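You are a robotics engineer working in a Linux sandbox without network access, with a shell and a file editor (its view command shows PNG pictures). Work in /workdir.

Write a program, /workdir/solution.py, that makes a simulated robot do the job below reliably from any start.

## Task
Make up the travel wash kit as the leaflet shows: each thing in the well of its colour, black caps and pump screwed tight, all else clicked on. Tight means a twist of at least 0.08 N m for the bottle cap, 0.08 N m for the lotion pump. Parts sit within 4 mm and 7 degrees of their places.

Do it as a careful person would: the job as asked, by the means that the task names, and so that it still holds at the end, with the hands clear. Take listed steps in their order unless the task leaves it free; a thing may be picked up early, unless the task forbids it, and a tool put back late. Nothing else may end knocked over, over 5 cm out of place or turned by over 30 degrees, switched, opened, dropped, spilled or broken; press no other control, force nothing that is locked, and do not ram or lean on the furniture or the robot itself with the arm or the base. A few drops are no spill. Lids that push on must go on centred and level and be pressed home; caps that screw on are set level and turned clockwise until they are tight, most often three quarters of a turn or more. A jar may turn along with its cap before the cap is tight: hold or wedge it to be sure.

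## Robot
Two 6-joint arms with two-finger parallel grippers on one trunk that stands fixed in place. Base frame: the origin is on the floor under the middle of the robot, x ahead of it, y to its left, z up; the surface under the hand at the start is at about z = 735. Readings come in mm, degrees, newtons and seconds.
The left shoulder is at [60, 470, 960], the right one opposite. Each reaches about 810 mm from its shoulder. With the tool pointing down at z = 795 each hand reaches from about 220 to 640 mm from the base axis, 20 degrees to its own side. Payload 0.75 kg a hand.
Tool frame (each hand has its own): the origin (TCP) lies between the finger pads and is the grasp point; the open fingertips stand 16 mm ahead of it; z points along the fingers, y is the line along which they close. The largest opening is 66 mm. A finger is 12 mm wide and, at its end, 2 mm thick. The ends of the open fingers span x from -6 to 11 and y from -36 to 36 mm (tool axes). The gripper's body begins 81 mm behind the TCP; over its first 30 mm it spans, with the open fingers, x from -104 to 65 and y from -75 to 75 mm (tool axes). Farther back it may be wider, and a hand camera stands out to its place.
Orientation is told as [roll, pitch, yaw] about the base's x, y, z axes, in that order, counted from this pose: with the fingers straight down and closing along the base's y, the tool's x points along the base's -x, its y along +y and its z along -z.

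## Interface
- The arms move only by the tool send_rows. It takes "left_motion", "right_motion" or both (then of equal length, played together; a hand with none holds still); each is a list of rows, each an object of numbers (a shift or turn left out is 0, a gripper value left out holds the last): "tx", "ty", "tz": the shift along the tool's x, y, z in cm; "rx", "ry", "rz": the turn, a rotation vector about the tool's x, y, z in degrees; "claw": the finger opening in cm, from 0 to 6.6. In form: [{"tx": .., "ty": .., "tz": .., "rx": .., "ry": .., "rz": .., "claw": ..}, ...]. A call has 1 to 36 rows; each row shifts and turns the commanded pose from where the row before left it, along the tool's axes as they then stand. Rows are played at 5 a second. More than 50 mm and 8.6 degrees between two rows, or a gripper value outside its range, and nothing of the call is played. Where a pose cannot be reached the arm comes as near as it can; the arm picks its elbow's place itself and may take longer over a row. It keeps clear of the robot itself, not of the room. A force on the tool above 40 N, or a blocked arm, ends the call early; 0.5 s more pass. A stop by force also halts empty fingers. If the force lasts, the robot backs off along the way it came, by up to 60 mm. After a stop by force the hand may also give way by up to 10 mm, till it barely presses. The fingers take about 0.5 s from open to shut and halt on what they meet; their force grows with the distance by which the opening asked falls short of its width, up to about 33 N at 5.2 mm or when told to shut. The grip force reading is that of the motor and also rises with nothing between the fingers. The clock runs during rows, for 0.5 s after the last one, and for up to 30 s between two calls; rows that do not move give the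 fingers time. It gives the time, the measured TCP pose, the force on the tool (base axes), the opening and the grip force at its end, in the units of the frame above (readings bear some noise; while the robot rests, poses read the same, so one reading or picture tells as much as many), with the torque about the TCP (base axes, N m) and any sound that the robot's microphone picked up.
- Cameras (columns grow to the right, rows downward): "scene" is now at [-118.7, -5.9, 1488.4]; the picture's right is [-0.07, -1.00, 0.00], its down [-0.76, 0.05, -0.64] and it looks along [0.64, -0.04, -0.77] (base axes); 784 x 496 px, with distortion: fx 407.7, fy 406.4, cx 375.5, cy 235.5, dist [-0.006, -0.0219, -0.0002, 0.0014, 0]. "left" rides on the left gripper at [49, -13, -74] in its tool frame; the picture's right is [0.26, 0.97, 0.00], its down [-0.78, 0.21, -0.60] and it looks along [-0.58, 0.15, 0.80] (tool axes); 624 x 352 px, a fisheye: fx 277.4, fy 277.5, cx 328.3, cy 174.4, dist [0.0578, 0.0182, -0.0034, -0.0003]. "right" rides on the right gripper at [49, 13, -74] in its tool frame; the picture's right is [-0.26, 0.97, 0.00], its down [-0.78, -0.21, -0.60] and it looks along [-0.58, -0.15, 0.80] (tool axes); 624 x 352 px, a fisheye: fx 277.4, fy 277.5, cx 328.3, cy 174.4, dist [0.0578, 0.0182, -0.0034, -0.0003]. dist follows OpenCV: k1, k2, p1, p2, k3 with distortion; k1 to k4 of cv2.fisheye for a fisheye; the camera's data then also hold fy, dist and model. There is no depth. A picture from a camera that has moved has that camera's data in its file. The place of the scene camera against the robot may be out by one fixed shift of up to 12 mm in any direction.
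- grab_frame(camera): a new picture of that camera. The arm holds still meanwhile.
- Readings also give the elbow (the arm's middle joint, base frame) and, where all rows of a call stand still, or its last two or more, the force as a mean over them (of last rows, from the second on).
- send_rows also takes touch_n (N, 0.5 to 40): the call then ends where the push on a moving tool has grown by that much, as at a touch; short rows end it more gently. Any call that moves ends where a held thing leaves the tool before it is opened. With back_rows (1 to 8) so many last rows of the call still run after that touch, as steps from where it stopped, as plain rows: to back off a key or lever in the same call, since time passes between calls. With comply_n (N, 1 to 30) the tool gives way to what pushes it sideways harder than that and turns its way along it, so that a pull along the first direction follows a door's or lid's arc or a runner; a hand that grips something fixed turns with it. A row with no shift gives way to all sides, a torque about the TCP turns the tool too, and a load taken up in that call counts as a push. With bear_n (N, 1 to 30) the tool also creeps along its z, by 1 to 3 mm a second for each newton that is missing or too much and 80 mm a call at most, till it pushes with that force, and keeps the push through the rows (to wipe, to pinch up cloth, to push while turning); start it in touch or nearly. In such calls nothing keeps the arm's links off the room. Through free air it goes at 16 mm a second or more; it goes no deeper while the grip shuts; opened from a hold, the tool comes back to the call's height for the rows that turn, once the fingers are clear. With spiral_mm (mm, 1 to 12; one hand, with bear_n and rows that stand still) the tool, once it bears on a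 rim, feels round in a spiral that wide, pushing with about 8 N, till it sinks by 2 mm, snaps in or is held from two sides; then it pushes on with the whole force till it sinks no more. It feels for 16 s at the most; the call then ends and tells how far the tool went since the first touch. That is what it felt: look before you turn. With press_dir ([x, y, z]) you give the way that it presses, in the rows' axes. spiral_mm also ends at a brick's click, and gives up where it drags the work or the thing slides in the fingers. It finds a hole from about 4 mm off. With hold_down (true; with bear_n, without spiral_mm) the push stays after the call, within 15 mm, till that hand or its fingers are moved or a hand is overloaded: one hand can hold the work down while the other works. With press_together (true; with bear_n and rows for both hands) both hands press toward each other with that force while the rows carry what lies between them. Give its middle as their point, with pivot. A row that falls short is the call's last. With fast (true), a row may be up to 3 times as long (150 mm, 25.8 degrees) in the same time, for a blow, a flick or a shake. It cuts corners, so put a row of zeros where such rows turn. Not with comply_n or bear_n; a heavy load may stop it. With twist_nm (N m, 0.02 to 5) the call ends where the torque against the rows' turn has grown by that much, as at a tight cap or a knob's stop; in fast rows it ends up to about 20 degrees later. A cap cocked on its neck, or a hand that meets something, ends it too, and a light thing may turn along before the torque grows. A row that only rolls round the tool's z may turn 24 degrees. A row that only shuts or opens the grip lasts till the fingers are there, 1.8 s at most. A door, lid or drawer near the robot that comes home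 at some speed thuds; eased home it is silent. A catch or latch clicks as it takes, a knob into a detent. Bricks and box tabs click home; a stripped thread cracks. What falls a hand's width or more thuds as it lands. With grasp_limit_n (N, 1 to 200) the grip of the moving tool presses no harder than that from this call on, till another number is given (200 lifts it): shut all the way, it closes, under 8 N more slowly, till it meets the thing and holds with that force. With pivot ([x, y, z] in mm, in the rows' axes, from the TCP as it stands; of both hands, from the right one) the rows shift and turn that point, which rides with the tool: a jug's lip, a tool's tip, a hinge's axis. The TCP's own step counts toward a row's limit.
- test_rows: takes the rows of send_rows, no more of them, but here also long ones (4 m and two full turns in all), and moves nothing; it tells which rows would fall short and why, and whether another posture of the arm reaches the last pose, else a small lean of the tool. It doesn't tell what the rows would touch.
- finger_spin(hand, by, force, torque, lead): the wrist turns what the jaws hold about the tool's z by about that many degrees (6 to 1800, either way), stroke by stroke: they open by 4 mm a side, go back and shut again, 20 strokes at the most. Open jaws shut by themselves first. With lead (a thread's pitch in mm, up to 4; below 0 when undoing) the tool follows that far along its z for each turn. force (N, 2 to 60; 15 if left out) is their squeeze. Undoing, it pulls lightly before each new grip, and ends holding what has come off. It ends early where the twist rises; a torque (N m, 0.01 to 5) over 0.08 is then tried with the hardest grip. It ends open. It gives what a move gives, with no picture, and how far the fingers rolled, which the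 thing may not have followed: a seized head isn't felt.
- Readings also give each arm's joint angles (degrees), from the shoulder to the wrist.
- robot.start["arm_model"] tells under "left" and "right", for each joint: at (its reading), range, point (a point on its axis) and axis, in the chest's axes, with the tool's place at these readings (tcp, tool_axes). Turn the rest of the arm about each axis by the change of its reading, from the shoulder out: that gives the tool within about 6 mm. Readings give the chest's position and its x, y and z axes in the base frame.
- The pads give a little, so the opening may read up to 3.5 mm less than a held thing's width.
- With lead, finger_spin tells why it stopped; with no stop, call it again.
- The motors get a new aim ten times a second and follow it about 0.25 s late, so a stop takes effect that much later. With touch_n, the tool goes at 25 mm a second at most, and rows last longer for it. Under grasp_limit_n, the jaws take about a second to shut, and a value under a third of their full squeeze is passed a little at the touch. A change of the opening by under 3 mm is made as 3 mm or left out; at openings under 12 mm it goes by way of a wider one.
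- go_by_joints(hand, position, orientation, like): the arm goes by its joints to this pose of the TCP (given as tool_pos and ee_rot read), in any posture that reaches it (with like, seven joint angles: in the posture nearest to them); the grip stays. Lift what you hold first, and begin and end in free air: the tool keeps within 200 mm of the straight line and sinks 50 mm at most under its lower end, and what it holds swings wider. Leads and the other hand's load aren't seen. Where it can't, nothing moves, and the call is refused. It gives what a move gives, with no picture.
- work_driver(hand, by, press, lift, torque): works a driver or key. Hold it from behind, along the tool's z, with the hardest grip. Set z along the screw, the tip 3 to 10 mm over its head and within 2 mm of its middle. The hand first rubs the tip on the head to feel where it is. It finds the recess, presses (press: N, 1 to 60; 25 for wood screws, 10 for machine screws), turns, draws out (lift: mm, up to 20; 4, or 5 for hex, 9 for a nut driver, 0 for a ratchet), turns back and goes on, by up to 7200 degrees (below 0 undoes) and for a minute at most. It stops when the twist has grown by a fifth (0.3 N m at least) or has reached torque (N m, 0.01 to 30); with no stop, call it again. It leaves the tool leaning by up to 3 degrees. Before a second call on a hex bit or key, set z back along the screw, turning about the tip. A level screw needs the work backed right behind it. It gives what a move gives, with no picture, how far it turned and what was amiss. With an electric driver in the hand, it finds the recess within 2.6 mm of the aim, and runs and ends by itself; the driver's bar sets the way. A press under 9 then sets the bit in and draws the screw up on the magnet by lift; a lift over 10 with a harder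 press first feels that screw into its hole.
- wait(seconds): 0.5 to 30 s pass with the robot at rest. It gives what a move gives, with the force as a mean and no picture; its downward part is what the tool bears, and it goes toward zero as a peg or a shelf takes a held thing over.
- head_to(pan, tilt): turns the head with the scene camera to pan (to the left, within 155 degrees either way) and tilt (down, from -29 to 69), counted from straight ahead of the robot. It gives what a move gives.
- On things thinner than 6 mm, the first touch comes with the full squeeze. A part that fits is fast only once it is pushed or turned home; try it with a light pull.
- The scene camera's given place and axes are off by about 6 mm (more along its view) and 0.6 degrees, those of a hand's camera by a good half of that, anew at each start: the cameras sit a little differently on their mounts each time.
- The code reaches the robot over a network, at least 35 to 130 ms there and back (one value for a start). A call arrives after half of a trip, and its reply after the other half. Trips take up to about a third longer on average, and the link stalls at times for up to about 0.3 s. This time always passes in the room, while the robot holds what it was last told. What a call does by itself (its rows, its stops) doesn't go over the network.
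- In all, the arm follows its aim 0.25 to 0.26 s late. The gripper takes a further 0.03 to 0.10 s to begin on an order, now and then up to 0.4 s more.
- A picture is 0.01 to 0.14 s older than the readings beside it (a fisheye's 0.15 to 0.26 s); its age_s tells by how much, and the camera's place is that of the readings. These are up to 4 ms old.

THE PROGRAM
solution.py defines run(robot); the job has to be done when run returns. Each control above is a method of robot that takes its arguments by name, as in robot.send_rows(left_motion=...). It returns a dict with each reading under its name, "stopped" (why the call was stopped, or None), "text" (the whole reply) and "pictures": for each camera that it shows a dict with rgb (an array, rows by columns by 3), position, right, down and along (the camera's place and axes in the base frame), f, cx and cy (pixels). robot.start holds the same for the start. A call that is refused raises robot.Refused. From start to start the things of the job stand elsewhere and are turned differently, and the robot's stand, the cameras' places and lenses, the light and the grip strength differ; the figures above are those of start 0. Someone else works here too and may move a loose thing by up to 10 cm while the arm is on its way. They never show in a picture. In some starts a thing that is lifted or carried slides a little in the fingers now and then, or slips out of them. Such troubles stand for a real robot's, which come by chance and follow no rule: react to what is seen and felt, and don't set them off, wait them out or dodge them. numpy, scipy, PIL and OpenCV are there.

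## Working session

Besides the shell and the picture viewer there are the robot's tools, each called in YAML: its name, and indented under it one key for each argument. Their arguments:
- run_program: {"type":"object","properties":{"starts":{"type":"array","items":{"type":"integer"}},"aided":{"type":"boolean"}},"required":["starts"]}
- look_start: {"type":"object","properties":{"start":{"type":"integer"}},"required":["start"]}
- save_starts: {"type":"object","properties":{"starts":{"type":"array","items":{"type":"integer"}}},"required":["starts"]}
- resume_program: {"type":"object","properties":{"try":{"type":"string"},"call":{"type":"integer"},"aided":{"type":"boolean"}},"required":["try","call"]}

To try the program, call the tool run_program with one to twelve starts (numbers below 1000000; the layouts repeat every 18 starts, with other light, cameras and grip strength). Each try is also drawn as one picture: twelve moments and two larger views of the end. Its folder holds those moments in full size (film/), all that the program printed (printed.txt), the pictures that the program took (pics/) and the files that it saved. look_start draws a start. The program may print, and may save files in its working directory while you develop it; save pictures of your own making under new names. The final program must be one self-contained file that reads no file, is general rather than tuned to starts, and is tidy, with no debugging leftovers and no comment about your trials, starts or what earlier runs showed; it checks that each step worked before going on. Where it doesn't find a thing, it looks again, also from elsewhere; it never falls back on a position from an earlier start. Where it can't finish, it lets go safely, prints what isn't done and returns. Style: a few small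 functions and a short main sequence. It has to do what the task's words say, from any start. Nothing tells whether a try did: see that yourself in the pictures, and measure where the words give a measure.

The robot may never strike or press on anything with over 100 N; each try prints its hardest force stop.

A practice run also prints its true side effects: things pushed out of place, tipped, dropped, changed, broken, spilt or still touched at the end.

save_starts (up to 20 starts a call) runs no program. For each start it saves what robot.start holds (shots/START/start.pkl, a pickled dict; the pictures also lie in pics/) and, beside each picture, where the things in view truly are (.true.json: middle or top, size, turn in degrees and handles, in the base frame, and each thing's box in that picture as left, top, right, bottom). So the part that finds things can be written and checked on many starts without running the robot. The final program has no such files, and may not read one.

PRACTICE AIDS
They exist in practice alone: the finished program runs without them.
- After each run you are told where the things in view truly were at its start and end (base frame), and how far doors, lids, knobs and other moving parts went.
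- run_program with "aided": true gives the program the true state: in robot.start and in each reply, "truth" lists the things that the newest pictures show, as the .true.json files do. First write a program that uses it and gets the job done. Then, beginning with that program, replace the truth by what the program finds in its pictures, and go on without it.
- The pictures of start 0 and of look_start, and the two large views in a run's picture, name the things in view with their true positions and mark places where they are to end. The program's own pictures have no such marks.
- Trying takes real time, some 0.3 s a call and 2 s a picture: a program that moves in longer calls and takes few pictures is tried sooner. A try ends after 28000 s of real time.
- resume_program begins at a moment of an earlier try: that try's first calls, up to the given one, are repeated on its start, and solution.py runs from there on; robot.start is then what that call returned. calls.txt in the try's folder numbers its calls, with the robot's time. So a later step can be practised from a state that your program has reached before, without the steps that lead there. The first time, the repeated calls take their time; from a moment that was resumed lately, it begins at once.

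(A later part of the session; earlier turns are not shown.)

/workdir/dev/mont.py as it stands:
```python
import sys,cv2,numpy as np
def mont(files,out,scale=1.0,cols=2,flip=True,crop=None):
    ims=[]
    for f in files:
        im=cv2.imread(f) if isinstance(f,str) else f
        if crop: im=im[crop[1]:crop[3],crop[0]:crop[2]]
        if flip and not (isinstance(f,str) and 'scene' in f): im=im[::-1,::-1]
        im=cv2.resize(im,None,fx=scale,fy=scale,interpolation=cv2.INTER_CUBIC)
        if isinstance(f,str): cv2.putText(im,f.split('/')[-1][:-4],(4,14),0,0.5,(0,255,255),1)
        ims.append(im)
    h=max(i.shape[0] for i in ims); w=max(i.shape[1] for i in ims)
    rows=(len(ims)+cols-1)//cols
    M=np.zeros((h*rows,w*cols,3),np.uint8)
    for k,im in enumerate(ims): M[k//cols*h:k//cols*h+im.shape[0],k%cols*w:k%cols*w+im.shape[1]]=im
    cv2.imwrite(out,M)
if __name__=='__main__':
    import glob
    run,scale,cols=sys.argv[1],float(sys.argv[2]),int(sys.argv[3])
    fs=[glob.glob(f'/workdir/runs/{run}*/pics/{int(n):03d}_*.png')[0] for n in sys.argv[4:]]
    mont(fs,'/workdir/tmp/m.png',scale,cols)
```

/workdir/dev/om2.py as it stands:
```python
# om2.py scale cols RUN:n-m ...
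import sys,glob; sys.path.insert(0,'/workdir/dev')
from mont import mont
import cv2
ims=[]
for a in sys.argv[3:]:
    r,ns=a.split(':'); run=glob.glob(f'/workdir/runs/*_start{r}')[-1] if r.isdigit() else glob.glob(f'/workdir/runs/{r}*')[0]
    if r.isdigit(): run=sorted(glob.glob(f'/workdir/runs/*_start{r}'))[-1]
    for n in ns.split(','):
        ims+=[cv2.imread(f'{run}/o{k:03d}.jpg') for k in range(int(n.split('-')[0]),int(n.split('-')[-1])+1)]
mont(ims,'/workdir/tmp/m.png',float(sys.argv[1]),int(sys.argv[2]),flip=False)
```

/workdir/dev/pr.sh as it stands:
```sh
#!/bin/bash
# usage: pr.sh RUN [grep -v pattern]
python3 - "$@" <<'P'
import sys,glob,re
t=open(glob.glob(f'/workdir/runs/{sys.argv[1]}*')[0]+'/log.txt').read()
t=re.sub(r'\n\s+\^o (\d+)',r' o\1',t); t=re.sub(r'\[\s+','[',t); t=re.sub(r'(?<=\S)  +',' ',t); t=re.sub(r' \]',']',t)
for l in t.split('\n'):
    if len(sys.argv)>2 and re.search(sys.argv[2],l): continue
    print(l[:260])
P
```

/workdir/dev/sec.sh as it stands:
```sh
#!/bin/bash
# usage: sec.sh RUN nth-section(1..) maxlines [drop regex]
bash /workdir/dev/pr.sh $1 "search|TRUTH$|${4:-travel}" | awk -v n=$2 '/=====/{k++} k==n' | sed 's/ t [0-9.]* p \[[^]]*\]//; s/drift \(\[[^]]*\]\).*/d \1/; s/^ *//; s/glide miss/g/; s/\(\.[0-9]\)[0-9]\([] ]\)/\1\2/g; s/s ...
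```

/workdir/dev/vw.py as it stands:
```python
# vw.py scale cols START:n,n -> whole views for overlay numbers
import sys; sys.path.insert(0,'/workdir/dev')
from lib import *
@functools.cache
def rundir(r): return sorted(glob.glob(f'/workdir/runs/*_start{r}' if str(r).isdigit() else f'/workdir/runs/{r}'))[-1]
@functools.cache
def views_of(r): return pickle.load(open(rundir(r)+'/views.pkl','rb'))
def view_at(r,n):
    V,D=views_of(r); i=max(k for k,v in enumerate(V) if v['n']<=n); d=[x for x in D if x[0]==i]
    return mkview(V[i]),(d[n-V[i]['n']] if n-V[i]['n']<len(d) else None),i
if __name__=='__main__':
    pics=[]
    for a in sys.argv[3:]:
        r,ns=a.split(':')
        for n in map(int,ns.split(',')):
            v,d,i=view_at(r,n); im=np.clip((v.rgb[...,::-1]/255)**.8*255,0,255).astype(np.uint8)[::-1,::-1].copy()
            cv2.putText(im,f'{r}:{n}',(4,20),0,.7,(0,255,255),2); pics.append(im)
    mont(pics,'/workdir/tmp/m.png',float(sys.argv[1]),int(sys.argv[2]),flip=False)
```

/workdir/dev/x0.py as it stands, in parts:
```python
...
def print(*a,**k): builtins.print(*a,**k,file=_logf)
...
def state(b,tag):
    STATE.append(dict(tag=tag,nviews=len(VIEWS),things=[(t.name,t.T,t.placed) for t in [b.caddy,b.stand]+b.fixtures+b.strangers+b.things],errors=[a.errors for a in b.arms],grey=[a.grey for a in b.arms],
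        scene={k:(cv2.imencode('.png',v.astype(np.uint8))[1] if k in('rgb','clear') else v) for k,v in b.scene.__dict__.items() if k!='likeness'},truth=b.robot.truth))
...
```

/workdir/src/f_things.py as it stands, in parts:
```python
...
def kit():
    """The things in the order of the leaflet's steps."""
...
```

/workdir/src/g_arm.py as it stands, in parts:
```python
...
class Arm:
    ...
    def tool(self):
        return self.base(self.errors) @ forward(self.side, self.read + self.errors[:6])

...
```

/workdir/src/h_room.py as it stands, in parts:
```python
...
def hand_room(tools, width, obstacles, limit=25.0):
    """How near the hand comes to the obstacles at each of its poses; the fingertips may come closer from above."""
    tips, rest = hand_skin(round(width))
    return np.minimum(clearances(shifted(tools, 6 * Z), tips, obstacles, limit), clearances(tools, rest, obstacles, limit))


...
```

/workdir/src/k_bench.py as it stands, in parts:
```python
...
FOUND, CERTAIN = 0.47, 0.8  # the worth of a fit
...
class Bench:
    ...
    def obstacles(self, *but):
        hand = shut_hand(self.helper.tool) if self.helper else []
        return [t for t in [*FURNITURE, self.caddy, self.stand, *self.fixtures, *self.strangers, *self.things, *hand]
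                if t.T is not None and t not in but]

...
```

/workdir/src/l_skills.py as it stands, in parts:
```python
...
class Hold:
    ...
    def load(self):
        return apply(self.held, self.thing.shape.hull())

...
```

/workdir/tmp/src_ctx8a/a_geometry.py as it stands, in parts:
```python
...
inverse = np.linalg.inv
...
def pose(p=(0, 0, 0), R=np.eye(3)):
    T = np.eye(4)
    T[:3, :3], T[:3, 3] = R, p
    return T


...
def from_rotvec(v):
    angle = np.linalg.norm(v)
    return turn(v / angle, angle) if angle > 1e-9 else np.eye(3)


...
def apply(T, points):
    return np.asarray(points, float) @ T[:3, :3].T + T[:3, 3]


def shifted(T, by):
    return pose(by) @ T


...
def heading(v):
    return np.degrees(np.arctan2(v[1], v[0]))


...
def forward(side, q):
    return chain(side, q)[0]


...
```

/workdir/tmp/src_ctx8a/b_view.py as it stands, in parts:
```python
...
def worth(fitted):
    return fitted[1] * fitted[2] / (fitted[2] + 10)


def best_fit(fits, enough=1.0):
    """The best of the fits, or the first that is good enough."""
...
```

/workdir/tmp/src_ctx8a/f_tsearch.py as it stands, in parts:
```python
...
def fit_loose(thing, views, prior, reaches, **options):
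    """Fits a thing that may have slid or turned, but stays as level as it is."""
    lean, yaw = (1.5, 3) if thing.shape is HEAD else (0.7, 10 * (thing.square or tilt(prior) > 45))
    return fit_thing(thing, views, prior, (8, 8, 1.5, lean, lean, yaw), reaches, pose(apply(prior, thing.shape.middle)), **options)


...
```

View /workdir/tmp/m.png

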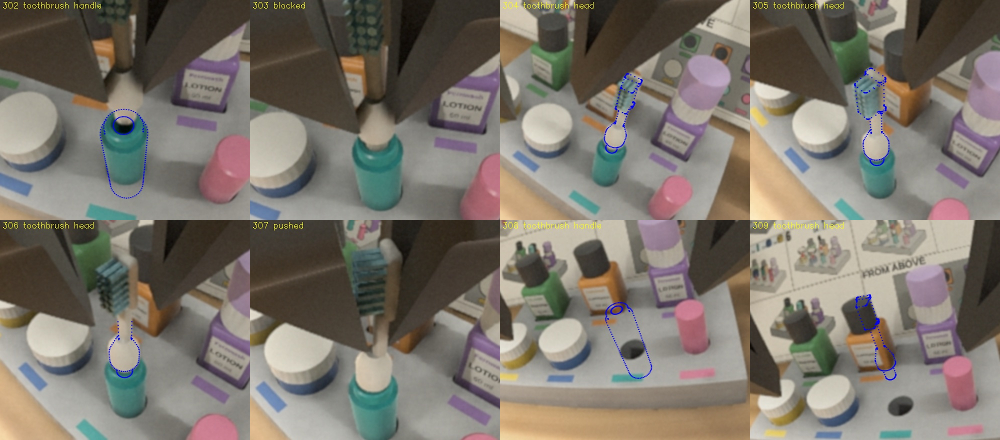

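```bash
cd /workdir && sed -n '1509,1522p' runs/028_start66/calls.txt | cut -c1-250; grep -n -A8 "#o 307" runs/028_start66/log.txt | cut -c1-200; python3 - <<'E'
import pickle,numpy as np,sys
sys.path.insert(0,'dev')
from lib import *
S=pickle.load(open('runs/028_start66/sent.pkl','rb'))
k=max(i for i,s in enumerate(S) if 5<s[6]<7)
for s in S[k-2:k+7]: print(s[0],s[1],forward(s[0],s[2])[:3,3],s[2],s[6],s[7])
E
```

```text
1509 2366.4 s send_rows
1510 2367.8 s send_rows
1511 2369.2 s send_rows
1512 2369.2 s grab_frame
1513 2370.0 s send_rows
1514 2371.2 s send_rows
1515 2373.2 s send_rows
1516 2375.6 s send_rows
1517 2376.3 s go_by_joints
1518 2377.1 s send_rows
1519 2377.2 s grab_frame
1520 2381.7 s send_rows
1521 2382.4 s go_by_joints
1522 2383.2 s send_rows
1694:      #o 307 pushed
1695-   travel right share 0/0 spare 0.2 needed 14.2 rows 8
1696-      caddy [ 0.22 -0.32  0.03] [-0.07  0.02 -0.04] 0.99 195
1697-      see toothbrush handle [-0.33 -0.15 -0.05] [ 0.67 -1.78  0.  ] 0.23 30
1698-        ^o 308
1699-      see toothbrush head [ 0.32 -1.4  -0.35] [ 1.22 -1.67 -0.  ] 0.46 109
1700-        ^o 309
1701-   INSPECT toothbrush head False [1.12 0.92 4.53] 1.9
1702-   TRUTH
right send [470.4 -57.6 849.9] [ 44.19  44.07  63.31   3.21  59.94 -11.57] 5.9 4
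right send [469.8 -57.8 847.1] [ 44.3   44.11  63.8    2.92  59.36 -11.14] 5.9 4
right send [469.7 -57.1 846.1] [ 44.48  43.88  64.51   2.54  58.3  -10.79] 5.9 1
right send [464.6 -52.7 845.6] [ 45.05  43.71  64.96   2.86  57.87 -10.71] 21.8 2
right send [450.6 -60.1 881.2] [ 45.56  38.13  68.09   2.67  60.5  -10.2 ] 21.8 7
right send [393.3 -89.8 888.4] [ 49.45  19.52 102.4   -3.51  29.88  30.61] 65.3 8
right anchor [392.1 -90.1 887.8] [ 49.49  19.4  102.74  -3.3   29.6   30.37] 65.3 0
right send [392.1 -90.1 887.8] [ 49.49  19.4  102.74  -3.3   29.6   30.37] 65.3 1
right send [402.  -30.  899.2] [ 58.97  31.38  80.09 -25.43  50.58 110.35] 65.3 16
```

```bash
cd /workdir && bash dev/sec.sh 028_start62 17 90 "travel|glide|caddy" | tail -42 | cut -c1-135; python3 dev/om2.py 0.5 4 62:292,293,300-309
```

```text
down 0.0 err [-1.3 2.2 62.3] [-0.2 0.4 -0.0] F [1.4 1.5 3.] M [-0.2 0.2 -0.0] w 21.3 29.9 
down 0.0 err [-0.7 2.9 62.5] [-0.1 0.2 -0.0] F [0.7 2.7 4.7] M [-0.2 0.2 -0.1] w 21.3 30.3 
down 0.7 err [-0.9 1.6 60.0] [-0.2 0.2 -0.] F [3. 3.6 4.4] M [-0.2 0.2 -0.0] w 21.3 30.0 
down 0.7 err [-0.8 1.7 58.2] [-0.0 0.2 0.0] F [1.6 4.1 5.4] M [-0.2 0.3 -0.0] w 21.3 29.9 
down 0.9 err [-0.9 1.7 55.9] [-0.0 0.2 0.0] F [2.8 2.7 4.3] M [-0.2 0.2 -0.1] w 21.3 30.1 
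down 1.0 err [-0.8 0.9 53.2] [-0.1 0.2 -0.0] F [2.3 3.2 5.] M [-0.2 0.2 -0.1] w 21.3 29.7 
down 1.0 err [-0.5 0.8 49.8] [-0.1 0.2 0.0] F [0.9 0.5 4.4] M [-0.2 0.2 -0.0] w 21.3 29.9 
down 0.7 err [-0.0 1. 48.0] [-0.0 0.1 -0.0] F [1.4 3.8 4.9] M [-0.2 0.2 -0.1] w 21.3 30.1 
down 0.9 err [0.1 1.3 45.1] [-0.0 0.1 0.0] F [1.8 3.7 4.3] M [-0.1 0.2 -0.0] w 21.3 30.2 
down 0.7 err [0.2 1.2 42.9] [-0.0 0.1 0.0] F [2.3 2.9 4.7] M [-0.2 0.2 -0.0] w 21.3 29.9 
down 0.8 err [-0.4 0.5 40.0] [-0.1 0.1 -0.1] F [1.1 1.2 4.4] M [-0.1 0.2 -0.1] w 21.3 29.8 
down 0.7 err [-0.1 1.0 37.5] [-0.0 0.1 -0.0] F [2.3 2.7 4.5] M [-0.2 0.2 -0.0] w 21.3 29.9 
down 0.7 err [-0.1 0.7 35.6] [-0.0 0.1 -0.1] F [2.6 2.9 4.9] M [-0.2 0.2 -0.0] w 21.3 30.0 
down 0.9 err [-0.2 0.4 33.2] [-0.0 0.1 -0.1] F [3.1 3.3 4.6] M [-0.2 0.2 -0.1] w 21.3 29.7 
down 1.0 err [-0.2 0.6 30.3] [-0.0 0.1 -0.3] F [2.7 2.8 4.2] M [-0.1 0.2 -0.0] w 21.3 30.2 
down 0.8 err [-0.2 0.5 27.8] [-0.0 0.1 -0.2] F [3.5 3.7 3.6] M [-0.2 0.2 -0.0] w 21.3 30.3 
down 0.8 err [-0.1 0.4 25.4] [-0.0 0.1 -0.2] F [2.2 3.5 4.5] M [-0.2 0.2 -0.1] w 21.3 30.3 
down 0.9 err [-0.1 0.3 21.6] [-0.1 0.1 -0.2] F [1.2 1.8 3.5] M [-0.2 0.2 -0.1] w 21.3 30.2 
down 0.4 err [0.5 0.8 20.3] [-0.0 0.0 -0.1] F [2.8 2.5 3.7] M [-0.2 0.2 -0.0] w 21.3 30.0 
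down 0.8 err [0.2 0.4 17.9] [-0.1 0.0 -0.2] F [2.7 4. 4.6] M [-0.1 0.2 -0.0] w 21.3 29.7 
down 0.8 err [-0.0 0.1 15.5] [-0.1 0.0 -0.2] F [2.1 3.1 5.3] M [-0.2 0.2 -0.1] w 21.3 29.8 
down 0.9 err [-0.2 0.0 13.3] [-0.2 0.0 -0.2] F [2.6 3.2 4.5] M [-0.2 0.2 -0.1] w 21.3 30.0 
down 1.0 err [-0.5 -0.1 10.5] [-0.1 0.0 -0.2] F [2.6 2.8 4.9] M [-0.2 0.1 -0.1] w 21.3 29.5 
down 0.8 err [-0.1 -0.1 8.6] [-0.1 0.0 -0.2] F [2.6 2.9 4.2] M [-0.2 0.2 -0.0] w 21.3 30.0 
down 1.1 err [-0.7 -0.7 4.1] [-0.4 0.3 -0.2] F [-2. -1. 2.] M [-0.0 -0.0 -0.0] w 21.3 30.3 
down 0.4 err [-0.7 -0.4 1.1] [-0.5 0.4 -0.2] F [-3.4 -2.3 2.9] M [-0.2 0.2 -0.0] w 21.3 30.2 
down 0.2 err [-0.3 0.1 -0.0] [-0.4 0.3 -0.1] F [-3.2 -2.3 5.] M [-0.2 0.2 -0.1] w 21.3 29.7 
down 0.0 err [-0.0 0.4 -0.1] [-0.3 0.2 -0.1] F [-4.4 -3.2 5.3] M [-0.2 0.1 -0.1] w 21.3 30.3 
down 0.6 err [0.8 1.2 -0.1] [-0.1 -0. -0.1] F [2.1 3.7 6.1] M [-0.2 0.1 -0.1] w 21.3 30.4 
down 1.4 err [1.2 1.2 -0.5] [-0.0 -0.2 -0.0] F [3.7 6.3 8.1] M [-0.2 0.0 -0.1] w 21.3 30.0 
down 2.2 err [-0.3 -0.3 -4.6] [-0.1 -0.2 0.1] F [2.7 3.9 8.] M [-0.1 -0.1 -0.0] w 21.3 30.3 
see brush cover [-11.2 -6.1 0.9] [-0.2 1.0 0.] 0.5 63 o315
brush cover: it is not where it was
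see brush cover [-11.3 -5.8 2.4] [0.3 1.4 -0.] 0.5 66 o316
see brush cover [-11.8 -1.1 1.1] [-0.1 -1.8 -0.] 0.5 64 o317
brush cover: it is not where it was
see brush cover [3.5 0.1 -0.1] [1.0 -0.4 0.] 0.6 75 o318
see brush cover [1.6 5.7 0.6] [3.8 0.1 -0.] 0.5 67 o319
see brush cover [2.8 5.3 -1.1] [2.5 -0.4 -0.] 0.4 55 o320
brush cover: it is not where it was
END t 2503.0 real 5894
```

View /workdir/tmp/m.png

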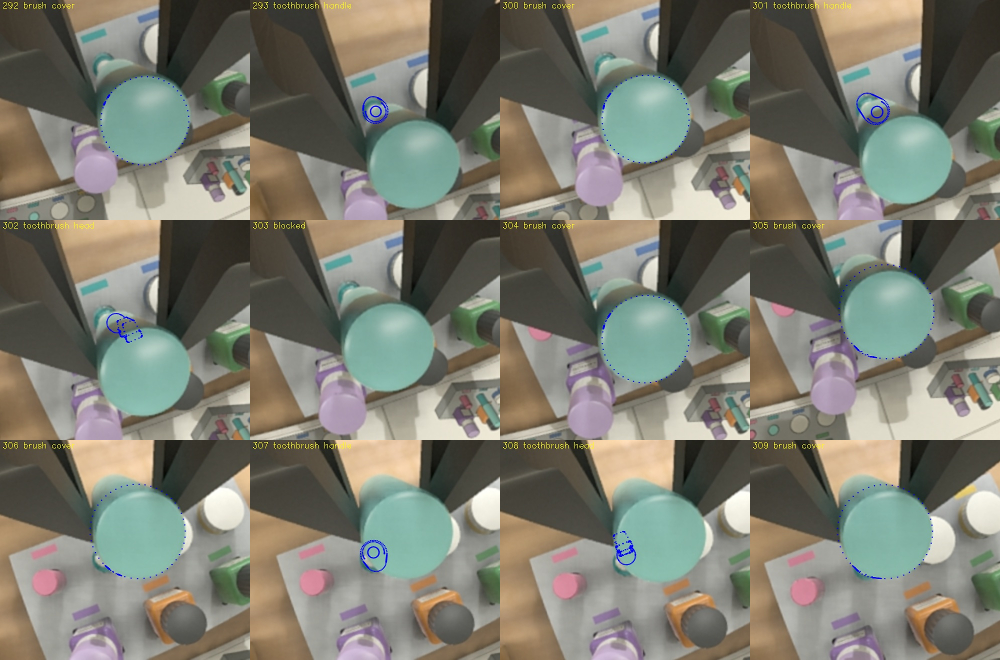

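```bash
cd /workdir && bash dev/sec.sh 028_start67 6 400 "travel|glide|caddy|see" | grep -B2 "blocked" | cut -c1-90 | head -20; bash dev/sec.sh 028_start64 6 400 "travel|glide|caddy|see" | grep -B1 "blocked" | cut -c1-90 | head -20;  bash dev/sec.sh 028_start63 6 900 "travel|glide|caddy|see" | grep -B1 "blocked" | cut -c1-90 | head -24; python3 dev/om2.py 0.5 4 67:95,96,97,108 64:106,107,108,123 63:94,108,123,147
```

```text
down 0.6 err [0.4 0.4 11.5] [0.1 -0.3 0.0] F [-5.8 -2.3 7.4] M [-0.0 0.2 -0.0] w 30.0 32.8
down 1.3 err [0.4 0.5 11.4] [0.2 -0.5 0.0] F [-8. -3.9 7.8] M [0.1 -0.2 -0.0] w 30.0 33.0 
#o 97 blocked
--
down 0.6 err [1.2 0.2 10.6] [0.3 -0.5 0.1] F [-6.1 -3.3 9.2] M [-0.1 0.2 -0.0] w 30.0 32.8
down 1.4 err [1.2 0.1 10.4] [0.3 -0.5 0.2] F [-3.9 -1.4 8.4] M [-0.0 0.1 -0.0] w 30.0 33.1
#o 108 blocked
--
down 0.8 err [1.2 0.6 10.8] [0.2 -0.4 0.2] F [-6. -3.7 5.8] M [0.2 -0.3 -0.1] w 30.0 33.4 
down 1.6 err [1.3 0.8 10.7] [0.3 -0.6 0.2] F [-0.4 0.2 7.9] M [-0.1 0.2 -0.0] w 30.0 33.0 
#o 119 blocked
down 1.8 err [1.6 2.2 54.9] [0.4 -0.0 0.] F [-9. -4.9 9.2] M [-0.2 0.1 -0.1] w 29.5 33.3 
#o 108 blocked
--
down 1.3 err [1.8 2. 55.0] [0.2 -0.3 -0.2] F [-1.5 -1.1 8.] M [-0.1 0.1 -0.2] w 29.5 32.4 
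#o 123 blocked
--
down 1.4 err [1.7 2.3 54.8] [0.2 -0.3 -0.2] F [4. 1.3 2.4] M [0.3 -0.1 0.0] w 29.5 33.0 
#o 138 blocked
--
down 1.9 err [2.2 1.7 54.3] [0.3 -0.2 -0.0] F [3.1 2.9 5.4] M [-0.2 0.1 -0.1] w 29.5 32.8 
#o 153 blocked
```

View /workdir/tmp/m.png

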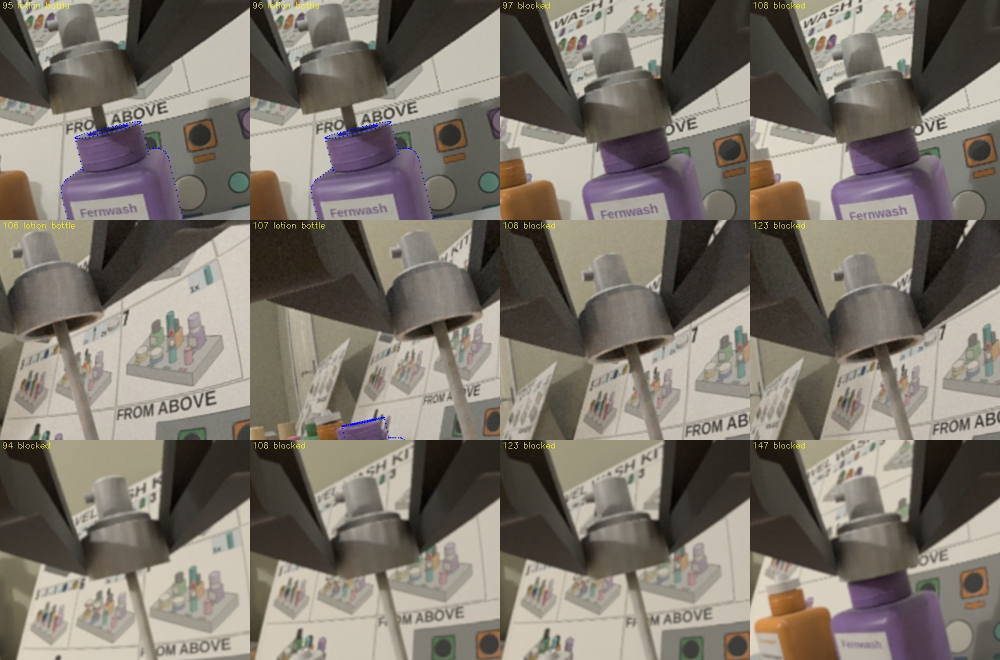

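```bash
cd /workdir && bash dev/sec.sh 028_start61 9 14 "travel|glide|caddy" | cut -c1-130; bash dev/sec.sh 028_start63 4 200 "travel|glide|caddy" | grep -A40 "PULL" | grep -v "down 0\.[0-9]" | cut -c1-125 | head -30; grep -h "misfit" runs/028*/log.txt | tr '\n' ' ' | sed 's/\(\.[0-9][0-9]\)[0-9]*/\1/g'
```

```text
===== pump cover t 1712.4 call 1002 real 4200
plan pump cover 14.4 right 30 w 31 46 72 44 [519.8 -81.4 822.5] True
see pump cover [0.3 0.1 -1.5] [-0.3 0.5 0.] 0.9 88 o190
see pump cover [0.4 -0.0 -1.1] [-0.9 0.4 -0.] 0.9 83 o191
see pump cover [0.2 0.3 -1.5] [-0.8 0.3 0.] 0.9 79 o192
gripped err [7.1 1.3 26.8] [2.7 -2.5 -2.5] F [-7.8 -2.7 22.1] M [-0.4 1.5 -0.1] w 0.0 16.9 
pump cover: the fingers did not close on it
plan pump cover 5.5 right 42 w 31 46 27 62 [519.8 -81.4 822.5] True
see pump cover [1.7 -0.1 -1.7] [-0.2 0.2 -0.] 0.9 83 o193
see pump cover [1.8 -0.4 -1.4] [-0.2 -0.1 -0.] 0.9 83 o194
see pump cover [1.6 -0.1 -1.2] [0.1 0.5 -0.] 0.9 80 o195
gripped err [0.7 -0.2 0.4] [-0.1 -0.2 -0.0] F [-10.4 -2.7 4.6] M [0.1 0.1 0.0] w 29.9 24.0 
see pump cover [-0.2 -0.1 0.1] [0.0 -0.0 -0.] 0.8 54 o196
see pump cover [0.0 0.0 -0.1] [-0.2 0.1 0.] 0.8 56 o197
PULL changed 0.0 80
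down 1.8 err [1.4 0.9 0.1] [0.4 -0.1 0.1] F [-0.6 -0.8 11.8] M [0.2 -0.2 0.] w 17.8 32.8 
see bottle nozzle [-7.1 -0.9 -0.5] [0.0 0.1 0.] 0.4 66 o61
bottle nozzle: it is not where it was
see bottle nozzle [2.0 0.3 1.3] [0.4 -0.4 0.] 0.7 105 o62
see bottle nozzle [1.4 0.7 2.2] [0.6 -0.4 0.] 0.7 99 o63
see bottle nozzle [2.2 1.5 1.2] [0.5 -0.1 -0.] 0.6 95 o64
down 1.4 err [0.4 1.6 -0.3] [0.5 -0.3 0.2] F [3.1 2.3 12.6] M [0.1 -0.0 0.0] w 10.7 0.1 
down 2.4 err [-0.2 0.5 -0.4] [0.8 -0.6 0.2] F [4.5 6.3 13.6] M [0.1 -0.1 -0.0] w 10.7 0.1 
down 3.6 err [-0.4 0.2 -0.5] [0.6 -0.4 0.2] F [-8.5 -6.2 10.3] M [0.1 -0.1 -0.0] w 10.7 0.0 
down 5.0 err [-0.4 -0.1 -0.5] [0.5 -0.4 0.0] F [-8.4 -5.2 14.7] M [0.2 -0.1 0.] w 10.7 0.2 
down 6.8 err [-0.1 -0.2 -0.7] [0.7 -0.3 0.2] F [-6.3 -3.2 18.8] M [-0.0 -0.0 0.0] w 10.7 0.3 
down 8.4 err [-0.1 -0.6 -0.8] [0.5 -0.2 0.2] F [-8.3 -6.1 21.] M [0.1 -0.1 -0.0] w 10.7 0.3 
down 10.0 err [-0.0 -0.8 -0.9] [0.4 -0.2 0.3] F [-10.5 -7.7 23.4] M [0.1 -0.0 -0.0] w 10.7 0.2 
down 11.7 err [0.3 -0.1 -1.0] [0.6 -0.4 0.2] F [-7.5 -5.7 28.2] M [0.0 -0.1 0.0] w 10.7 0.4 
down 13.4 err [0.1 -0.6 -1.1] [0.4 -0.4 0.3] F [-11.1 -8.2 29.2] M [0.1 -0.1 0.0] w 10.7 0.3 
down 15.1 err [-0.0 -0.6 -1.2] [0.3 -0.4 0.2] F [-7.2 -4.7 34.] M [-0.2 0.1 0.0] w 10.7 0.2 
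#o 65 pushed
see conditioner bottle [0.1 -0.1 -0.0] [0.1 0.3 0.7] 0.6 49 o66
see bottle nozzle [0.2 -0.3 2.0] [0.7 -1.1 -0.0] 0.6 118 o67
INSPECT bottle nozzle True [0.2 -0.3 2.0] 1.2
TRUTH bottle nozzl [489.0, -84.0, 823.0] y-158.0 t7;
see conditioner bottle [-0.0 -0.1 -0.0] [-0.0 1.1 -0.4] 0.7 112 o68
see bottle nozzle [-0.3 -0.4 2.8] [2.9 -5.5 -0.0] 0.8 255 o69
INSPECT bottle nozzle True [-0.3 -0.4 2.8] 5.2
TRUTH bottle nozzl [489.0, -84.0, 823.0] y-158.0 t7;
see conditioner bottle [-0.1 -0.1 -0.0] [0.0 1.3 -1.2] 0.7 190 o70
see bottle nozzle [-0.2 -0.3 2.8] [2.7 -6.1 -0.0] 0.8 388 o71
INSPECT bottle nozzle True [-0.2 -0.3 2.8] 5.6
TRUTH bottle nozzl [489.0, -84.0, 823.0] y-158.0 t7;
   misfit 0.33 1.19    misfit 0.31 1.11    misfit 0.38 1.47    misfit 0.52 2.54    misfit 0.52 1.80    misfit 2.09 21.43    misfit 0.50 1.54    misfit 0.34 1.23 
```

```bash
cd /workdir && bash dev/sec.sh 028_start61 9 24 "zzz" | cut -c1-130; grep -n "search pump cover\|search toothbrush head" runs/028_start61/log.txt; python3 dev/vw.py 0.75 2 61:190,191,192,193; python3 - <<'E'
import sys; sys.path.insert(0,'/workdir/dev')
from off import *
b=load('028_start61','pump cover')
for t in b.fixtures+[b.stand,b.things[8]]: print(t.name,t.T[:3,3],heading(t.T[:3,0]))
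E
```

```text
===== pump cover t 1712.4 call 1002 real 4200
travel right share 0/0 spare 1.0 needed 25.0 rows 21
caddy [-0.4 -0.2 0.4] [0.0 0.0 -0.0] 0.9 352
plan pump cover 14.4 right 30 w 31 46 72 44 [519.8 -81.4 822.5] True
travel right share 0/0 spare 1.0 needed 25.0 rows 19
see pump cover [0.3 0.1 -1.5] [-0.3 0.5 0.] 0.9 88 o190
g [-0.3 -0.4 -1.7] d [-0.2 -0.3 -1.2]
see pump cover [0.4 -0.0 -1.1] [-0.9 0.4 -0.] 0.9 83 o191
g [1.4 0.2 6.2] d [0.7 -0.1 3.1]
g [6.4 0.7 13.8] d [5.2 0.3 6.]
see pump cover [0.2 0.3 -1.5] [-0.8 0.3 0.] 0.9 79 o192
g [8.1 1.4 22.0] d [6. 1.3 6.]
g [8.5 1.2 27.6] d [6. 2.2 6.]
gripped err [7.1 1.3 26.8] [2.7 -2.5 -2.5] F [-7.8 -2.7 22.1] M [-0.4 1.5 -0.1] w 0.0 16.9 
pump cover: the fingers did not close on it
travel right share 0/0 spare 1.0 needed -0.1 rows 19
caddy [-0.0 0. 0.0] [-0. 0. 0.0] 0.9 350
plan pump cover 5.5 right 42 w 31 46 27 62 [519.8 -81.4 822.5] True
travel right share 0/0 spare 1.0 needed 25.0 rows 19
see pump cover [1.7 -0.1 -1.7] [-0.2 0.2 -0.] 0.9 83 o193
g [-0.6 -0.6 -2.3] d [-0.4 -0.4 -1.6]
see pump cover [1.8 -0.4 -1.4] [-0.2 -0.1 -0.] 0.9 83 o194
g [0.4 -0.1 -1.] d [-0.1 -0.5 -2.3]
g [-0.9 0.4 -0.3] d [-0.8 -0.2 -2.5]
75:   search pump cover 1.11@634,-260 0.71@633,-260 
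92:   search toothbrush head 1.29@552,-297 0.70@575,-295 
1111:   search pump cover 1.40@726,-296 1.22@725,-295 
leaflet [598.81  -6.94 735.  ] -90.28297113303336
leaflet [602.31 703.05 735.  ] -90.28297113303336
wall [893.86   4.1    0.  ] -0.28297113303335414
stand [ 551.55 -268.34  733.85] -89.95600225947533
pump cover [ 634.12 -260.04  734.5 ] 3.71229370701761e-06
```

View /workdir/tmp/m.png

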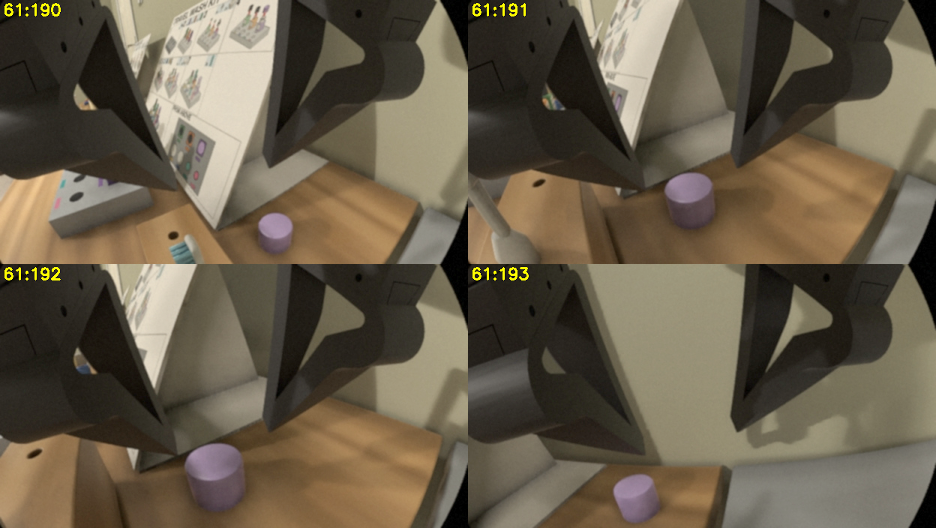

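```bash
cd /workdir && python3 - <<'E'
import sys; sys.path.insert(0,'/workdir/dev')
from off import *
from vw import view_at
b=load('028_start61','pump cover')
for n in (191,192):
    v,d,i=view_at(61,n); tool=v.tool
    print(n,tool[:3,3],[(t.name,round(hand_room(tool[None],46,[t],60.)[0],1)) for t in b.obstacles(b.things[8]) if hand_room(tool[None],46,[t],60.)[0]<59])
    h=b.things[15]; print(' head tip in tool',apply(inverse(tool)@h.T,[0,1.7,54]))
    L=b.fixtures[0]; print(' leaflet edge in tool',apply(inverse(tool)@L.T,[[213,z*.577,z] for z in (100,150,200,257)]).round())
E
```

```text
191 [ 626.48 -284.26  798.6 ] [('table', np.float64(49.9)), ('stand', np.float64(17.2)), ('leaflet', np.float64(33.8)), ('toothbrush head', np.float64(5.9))]
 head tip in tool [  9.71  65.39 -54.29]
 leaflet edge in tool [[ -79.   -7.    3.]
 [-111.  -35.  -36.]
 [-144.  -62.  -75.]
 [-181.  -94. -119.]]
192 [ 638.17 -268.3   787.74] [('table', np.float64(38.7)), ('stand', np.float64(18.7)), ('leaflet', np.float64(13.9)), ('toothbrush head', np.float64(3.1))]
 head tip in tool [ 19.83  69.58 -75.09]
 leaflet edge in tool [[ -68.   -1.  -14.]
 [-102.  -29.  -51.]
 [-136.  -56.  -89.]
 [-175.  -88. -132.]]
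```

```bash
cd /workdir && python3 - <<'E'
import re,glob,numpy as np
M=[]
for f in glob.glob('runs/028*/log.txt'):
    for k,l in enumerate(open(f)):
        if m:=re.match(r'\s+glide miss \[(.*?)\]',l): M.append((np.linalg.norm([float(x) for x in m[1].split()]),f[14:16],k))
M.sort(reverse=True); print(len(M),[(round(float(a),1),b,c) for a,b,c in M[:16]],np.percentile([m[0] for m in M],[50,90,99]))
E
cat > dev/k5.py <<'E'
# test locate variants on logged first looks
import sys,re; sys.path.insert(0,'/workdir/dev')
from vw import *
def cases(r):
    L=open(rundir(r)+'/log.txt').read().split('\n'); first=False
    for k,l in enumerate(L):
        if l.startswith('  plan') or 'PULL' in l: first=True
        if first and (m:=re.match(r'\s+see (.*?) \[(.*?)\] \[(.*?)\] (\S+) (\d+)',l)):
            first=False; n=int(L[k+1].split()[1]); v,d,i=view_at(r,n); T=d[2]
            prior=pose(T[:3,3]-np.array(m[2].split(),float),from_rotvec(np.array(m[3].split(),float)).T@T[:3,:3])
            yield n,[t for t in kit() if t.name==m[1]][0],v,prior,T,float(m[4])
if __name__=='__main__':
  rng=np.random.default_rng(0); res=collections.defaultdict(list)
  for r in sys.argv[1:]:
    for n,th,v,prior,T,s in cases(r):
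        if th.name not in('bottle nozzle','pot lid','bottle cap','toothbrush head'): continue
        for k in range(3):
            P=shifted(prior,np.r_[rng.normal(0,3.5,2),0]*(k>0))
            grid=lambda d:[shifted(P,d*np.array([x,y,0])) for x,y in itertools.product((0,-1,1),repeat=2)]
            out={}
            for name,tries in dict(old=[(S,(12,6,4,3,2),None) for S in grid(6)],narrow=[(P,(12,6,4,3,2),None)]+[(S,(6,4,3,2),None) for S in grid(5)],
                 colour=[(S,(12,6,4,3,2),th.colour) for S in grid(6)]).items():
                def one(S,re_,c):
                    f=fit_loose(th,[v],P,re_,start=S,colour=c)
                    return fit_loose(th,[v],P,(3,2),start=f[0]) if c else f
                f=best_fit((one(*t) for t in tries),CERTAIN); out[name]=worth(f)
            best=max(out.values())
            for name in out: res[th.name,name].append(out[name]>best-.1 and out[name]>FOUND)
  for k in res: print(k,np.mean(res[k]).round(2),len(res[k]))
E
time python3 dev/k5.py 60 63 64 66
```

```text
2379 [(29.0, '61', 1105), (23.6, '61', 1104), (15.3, '61', 1101), (8.7, '60', 1063), (8.5, '66', 1640), (7.4, '63', 1050), (7.1, '66', 1333), (6.9, '61', 642), (6.8, '63', 1441), (6.5, '64', 1860), (6.5, '63', 1451), (6.4, '63', 1221), (6.4, '61', 1100), (6.2, '67', 1094), (6.2, '60', 1119), (6.1, '66', 983)] [1.10385687 2.46047962 4.93099208]
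('bottle nozzle', 'old') 0.8 45
('bottle nozzle', 'narrow') 0.91 45
('bottle nozzle', 'colour') 0.96 45
('bottle cap', 'old') 1.0 21
('bottle cap', 'narrow') 1.0 21
('bottle cap', 'colour') 1.0 21
('pot lid', 'old') 1.0 24
('pot lid', 'narrow') 1.0 24
('pot lid', 'colour') 1.0 24
('toothbrush head', 'old') 0.81 27
('toothbrush head', 'narrow') 0.63 27
('toothbrush head', 'colour') 0.74 27
real	1m8.419s
user	1m8.090s
sys	0m0.393s
```

```bash
cd /workdir && bash dev/sm.sh 025_start49 | sed 's/ | /\n/g' | sed 's/ p[0-9][0-9]*//g' | cut -c1-330; python3 - <<'E'
import pickle
P=pickle.load(open('runs/025_start49/state.pkl','rb'))
a={ (t['name'],tuple(t['centre'])) for t in P['start']['truth']}
for t in P['states'][-1]['truth']: print(t['name'],t['centre'],t['tilt'],t['yaw'])
E
```

```text
--- 025_start49
mpoo bottle@138 L0>stage R24 z-0.7/t1.0
oner bottle@280 R30 <stopped in row 6 (right hand): the held thing left the tool; the commanded > [no free way for the hand] [it is nowhere to be seen] [it is nowhere to be seen]
tion bottle@422 L0>stage R6 z-0.5/t0.3
ttle nozzle@582 L42 snap z1.2/t1.4
lotion pump@696 R66 BLOCK(o53) BLOCK(o56) BLOCK(o59) <stopped in row 12 (right hand): the torque grew by the amount asked; the co> 704! [the fingers did not close on it] <stopped in row 3 (right hand): the torque grew by the amount asked; the com> 694! [the fingers did not close on it] <stopped in row 23 (right hand): the torque
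bottle cap@898 L48 <stopped in row 9 (right hand): the torque grew by the amount asked; the com> 330! [the fingers did not close on it] 43 -20 -50 <stopped in row 9 (right hand): the torque grew by the amount asked; the com> -78! [the fingers did not close on it] -29! -57! z0.4/t1.6
pump cover@1204 R6 snap z6.1/t0.8 z4.8/t0.6 z4.8/t0.6 [it is not home] z6.2/t1.4 z4.7/t0.6 z4.7/t0.2 [it is not home] z5.4/t1.1 z4.8/t0.6 z4.8/t0.6 [it is not home]
y cream pot@1369 L24 z1.0/t0.5
t cream pot@1422 R12 <heard: thud> <stopped in row 9 (right hand): the held thing left the tool; the commanded > [no free way for the hand] R6 z0.6/t0.8
rush handle@1512 R6 z-0.5/t0.5
lip balm@1564 R12 z0.0/t1.5
pot lid@1615 R12 snap z0.5/t0.7
pot lid@1669 L42 snap z-0.5/t0.4
hbrush head@1740 R6 [it is not where it was] R6 snap z0.6/t1.7
brush cover@1814 h0.56 R78 snap z1.9/t1.5 [END t 1910.5 real 2985]
wash kit caddy [508.0, -122.0, 751.0] 0 -87.0
shampoo bottle [538.0, -54.0, 780.0] 0 91.0
conditioner bottle [387.0, 34.0, 752.0] 90 -143.0
lotion bottle [546.0, -185.0, 780.0] 0 -87.0
day cream pot [475.0, -44.0, 770.0] 0 12.0
night cream pot [478.0, -101.0, 770.0] 0 -84.0
toothbrush handle [481.0, -156.0, 776.0] 0 114.0
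lip balm [484.0, -207.0, 772.0] 0 -86.0
bottle nozzle [373.0, -233.0, 743.0] 0 -49.0
bottle cap [538.0, -54.0, 820.0] 0 -40.0
bottle cap [454.0, 287.0, 747.0] 0 177.0
pot lid [478.0, -101.0, 785.0] 0 -9.0
pot lid [475.0, -44.0, 785.0] 0 111.0
lotion pump [546.0, -185.0, 809.0] 0 -32.0
pump cover [546.0, -185.0, 841.0] 0 -105.0
toothbrush head [481.0, -156.0, 834.0] 0 -86.0
```

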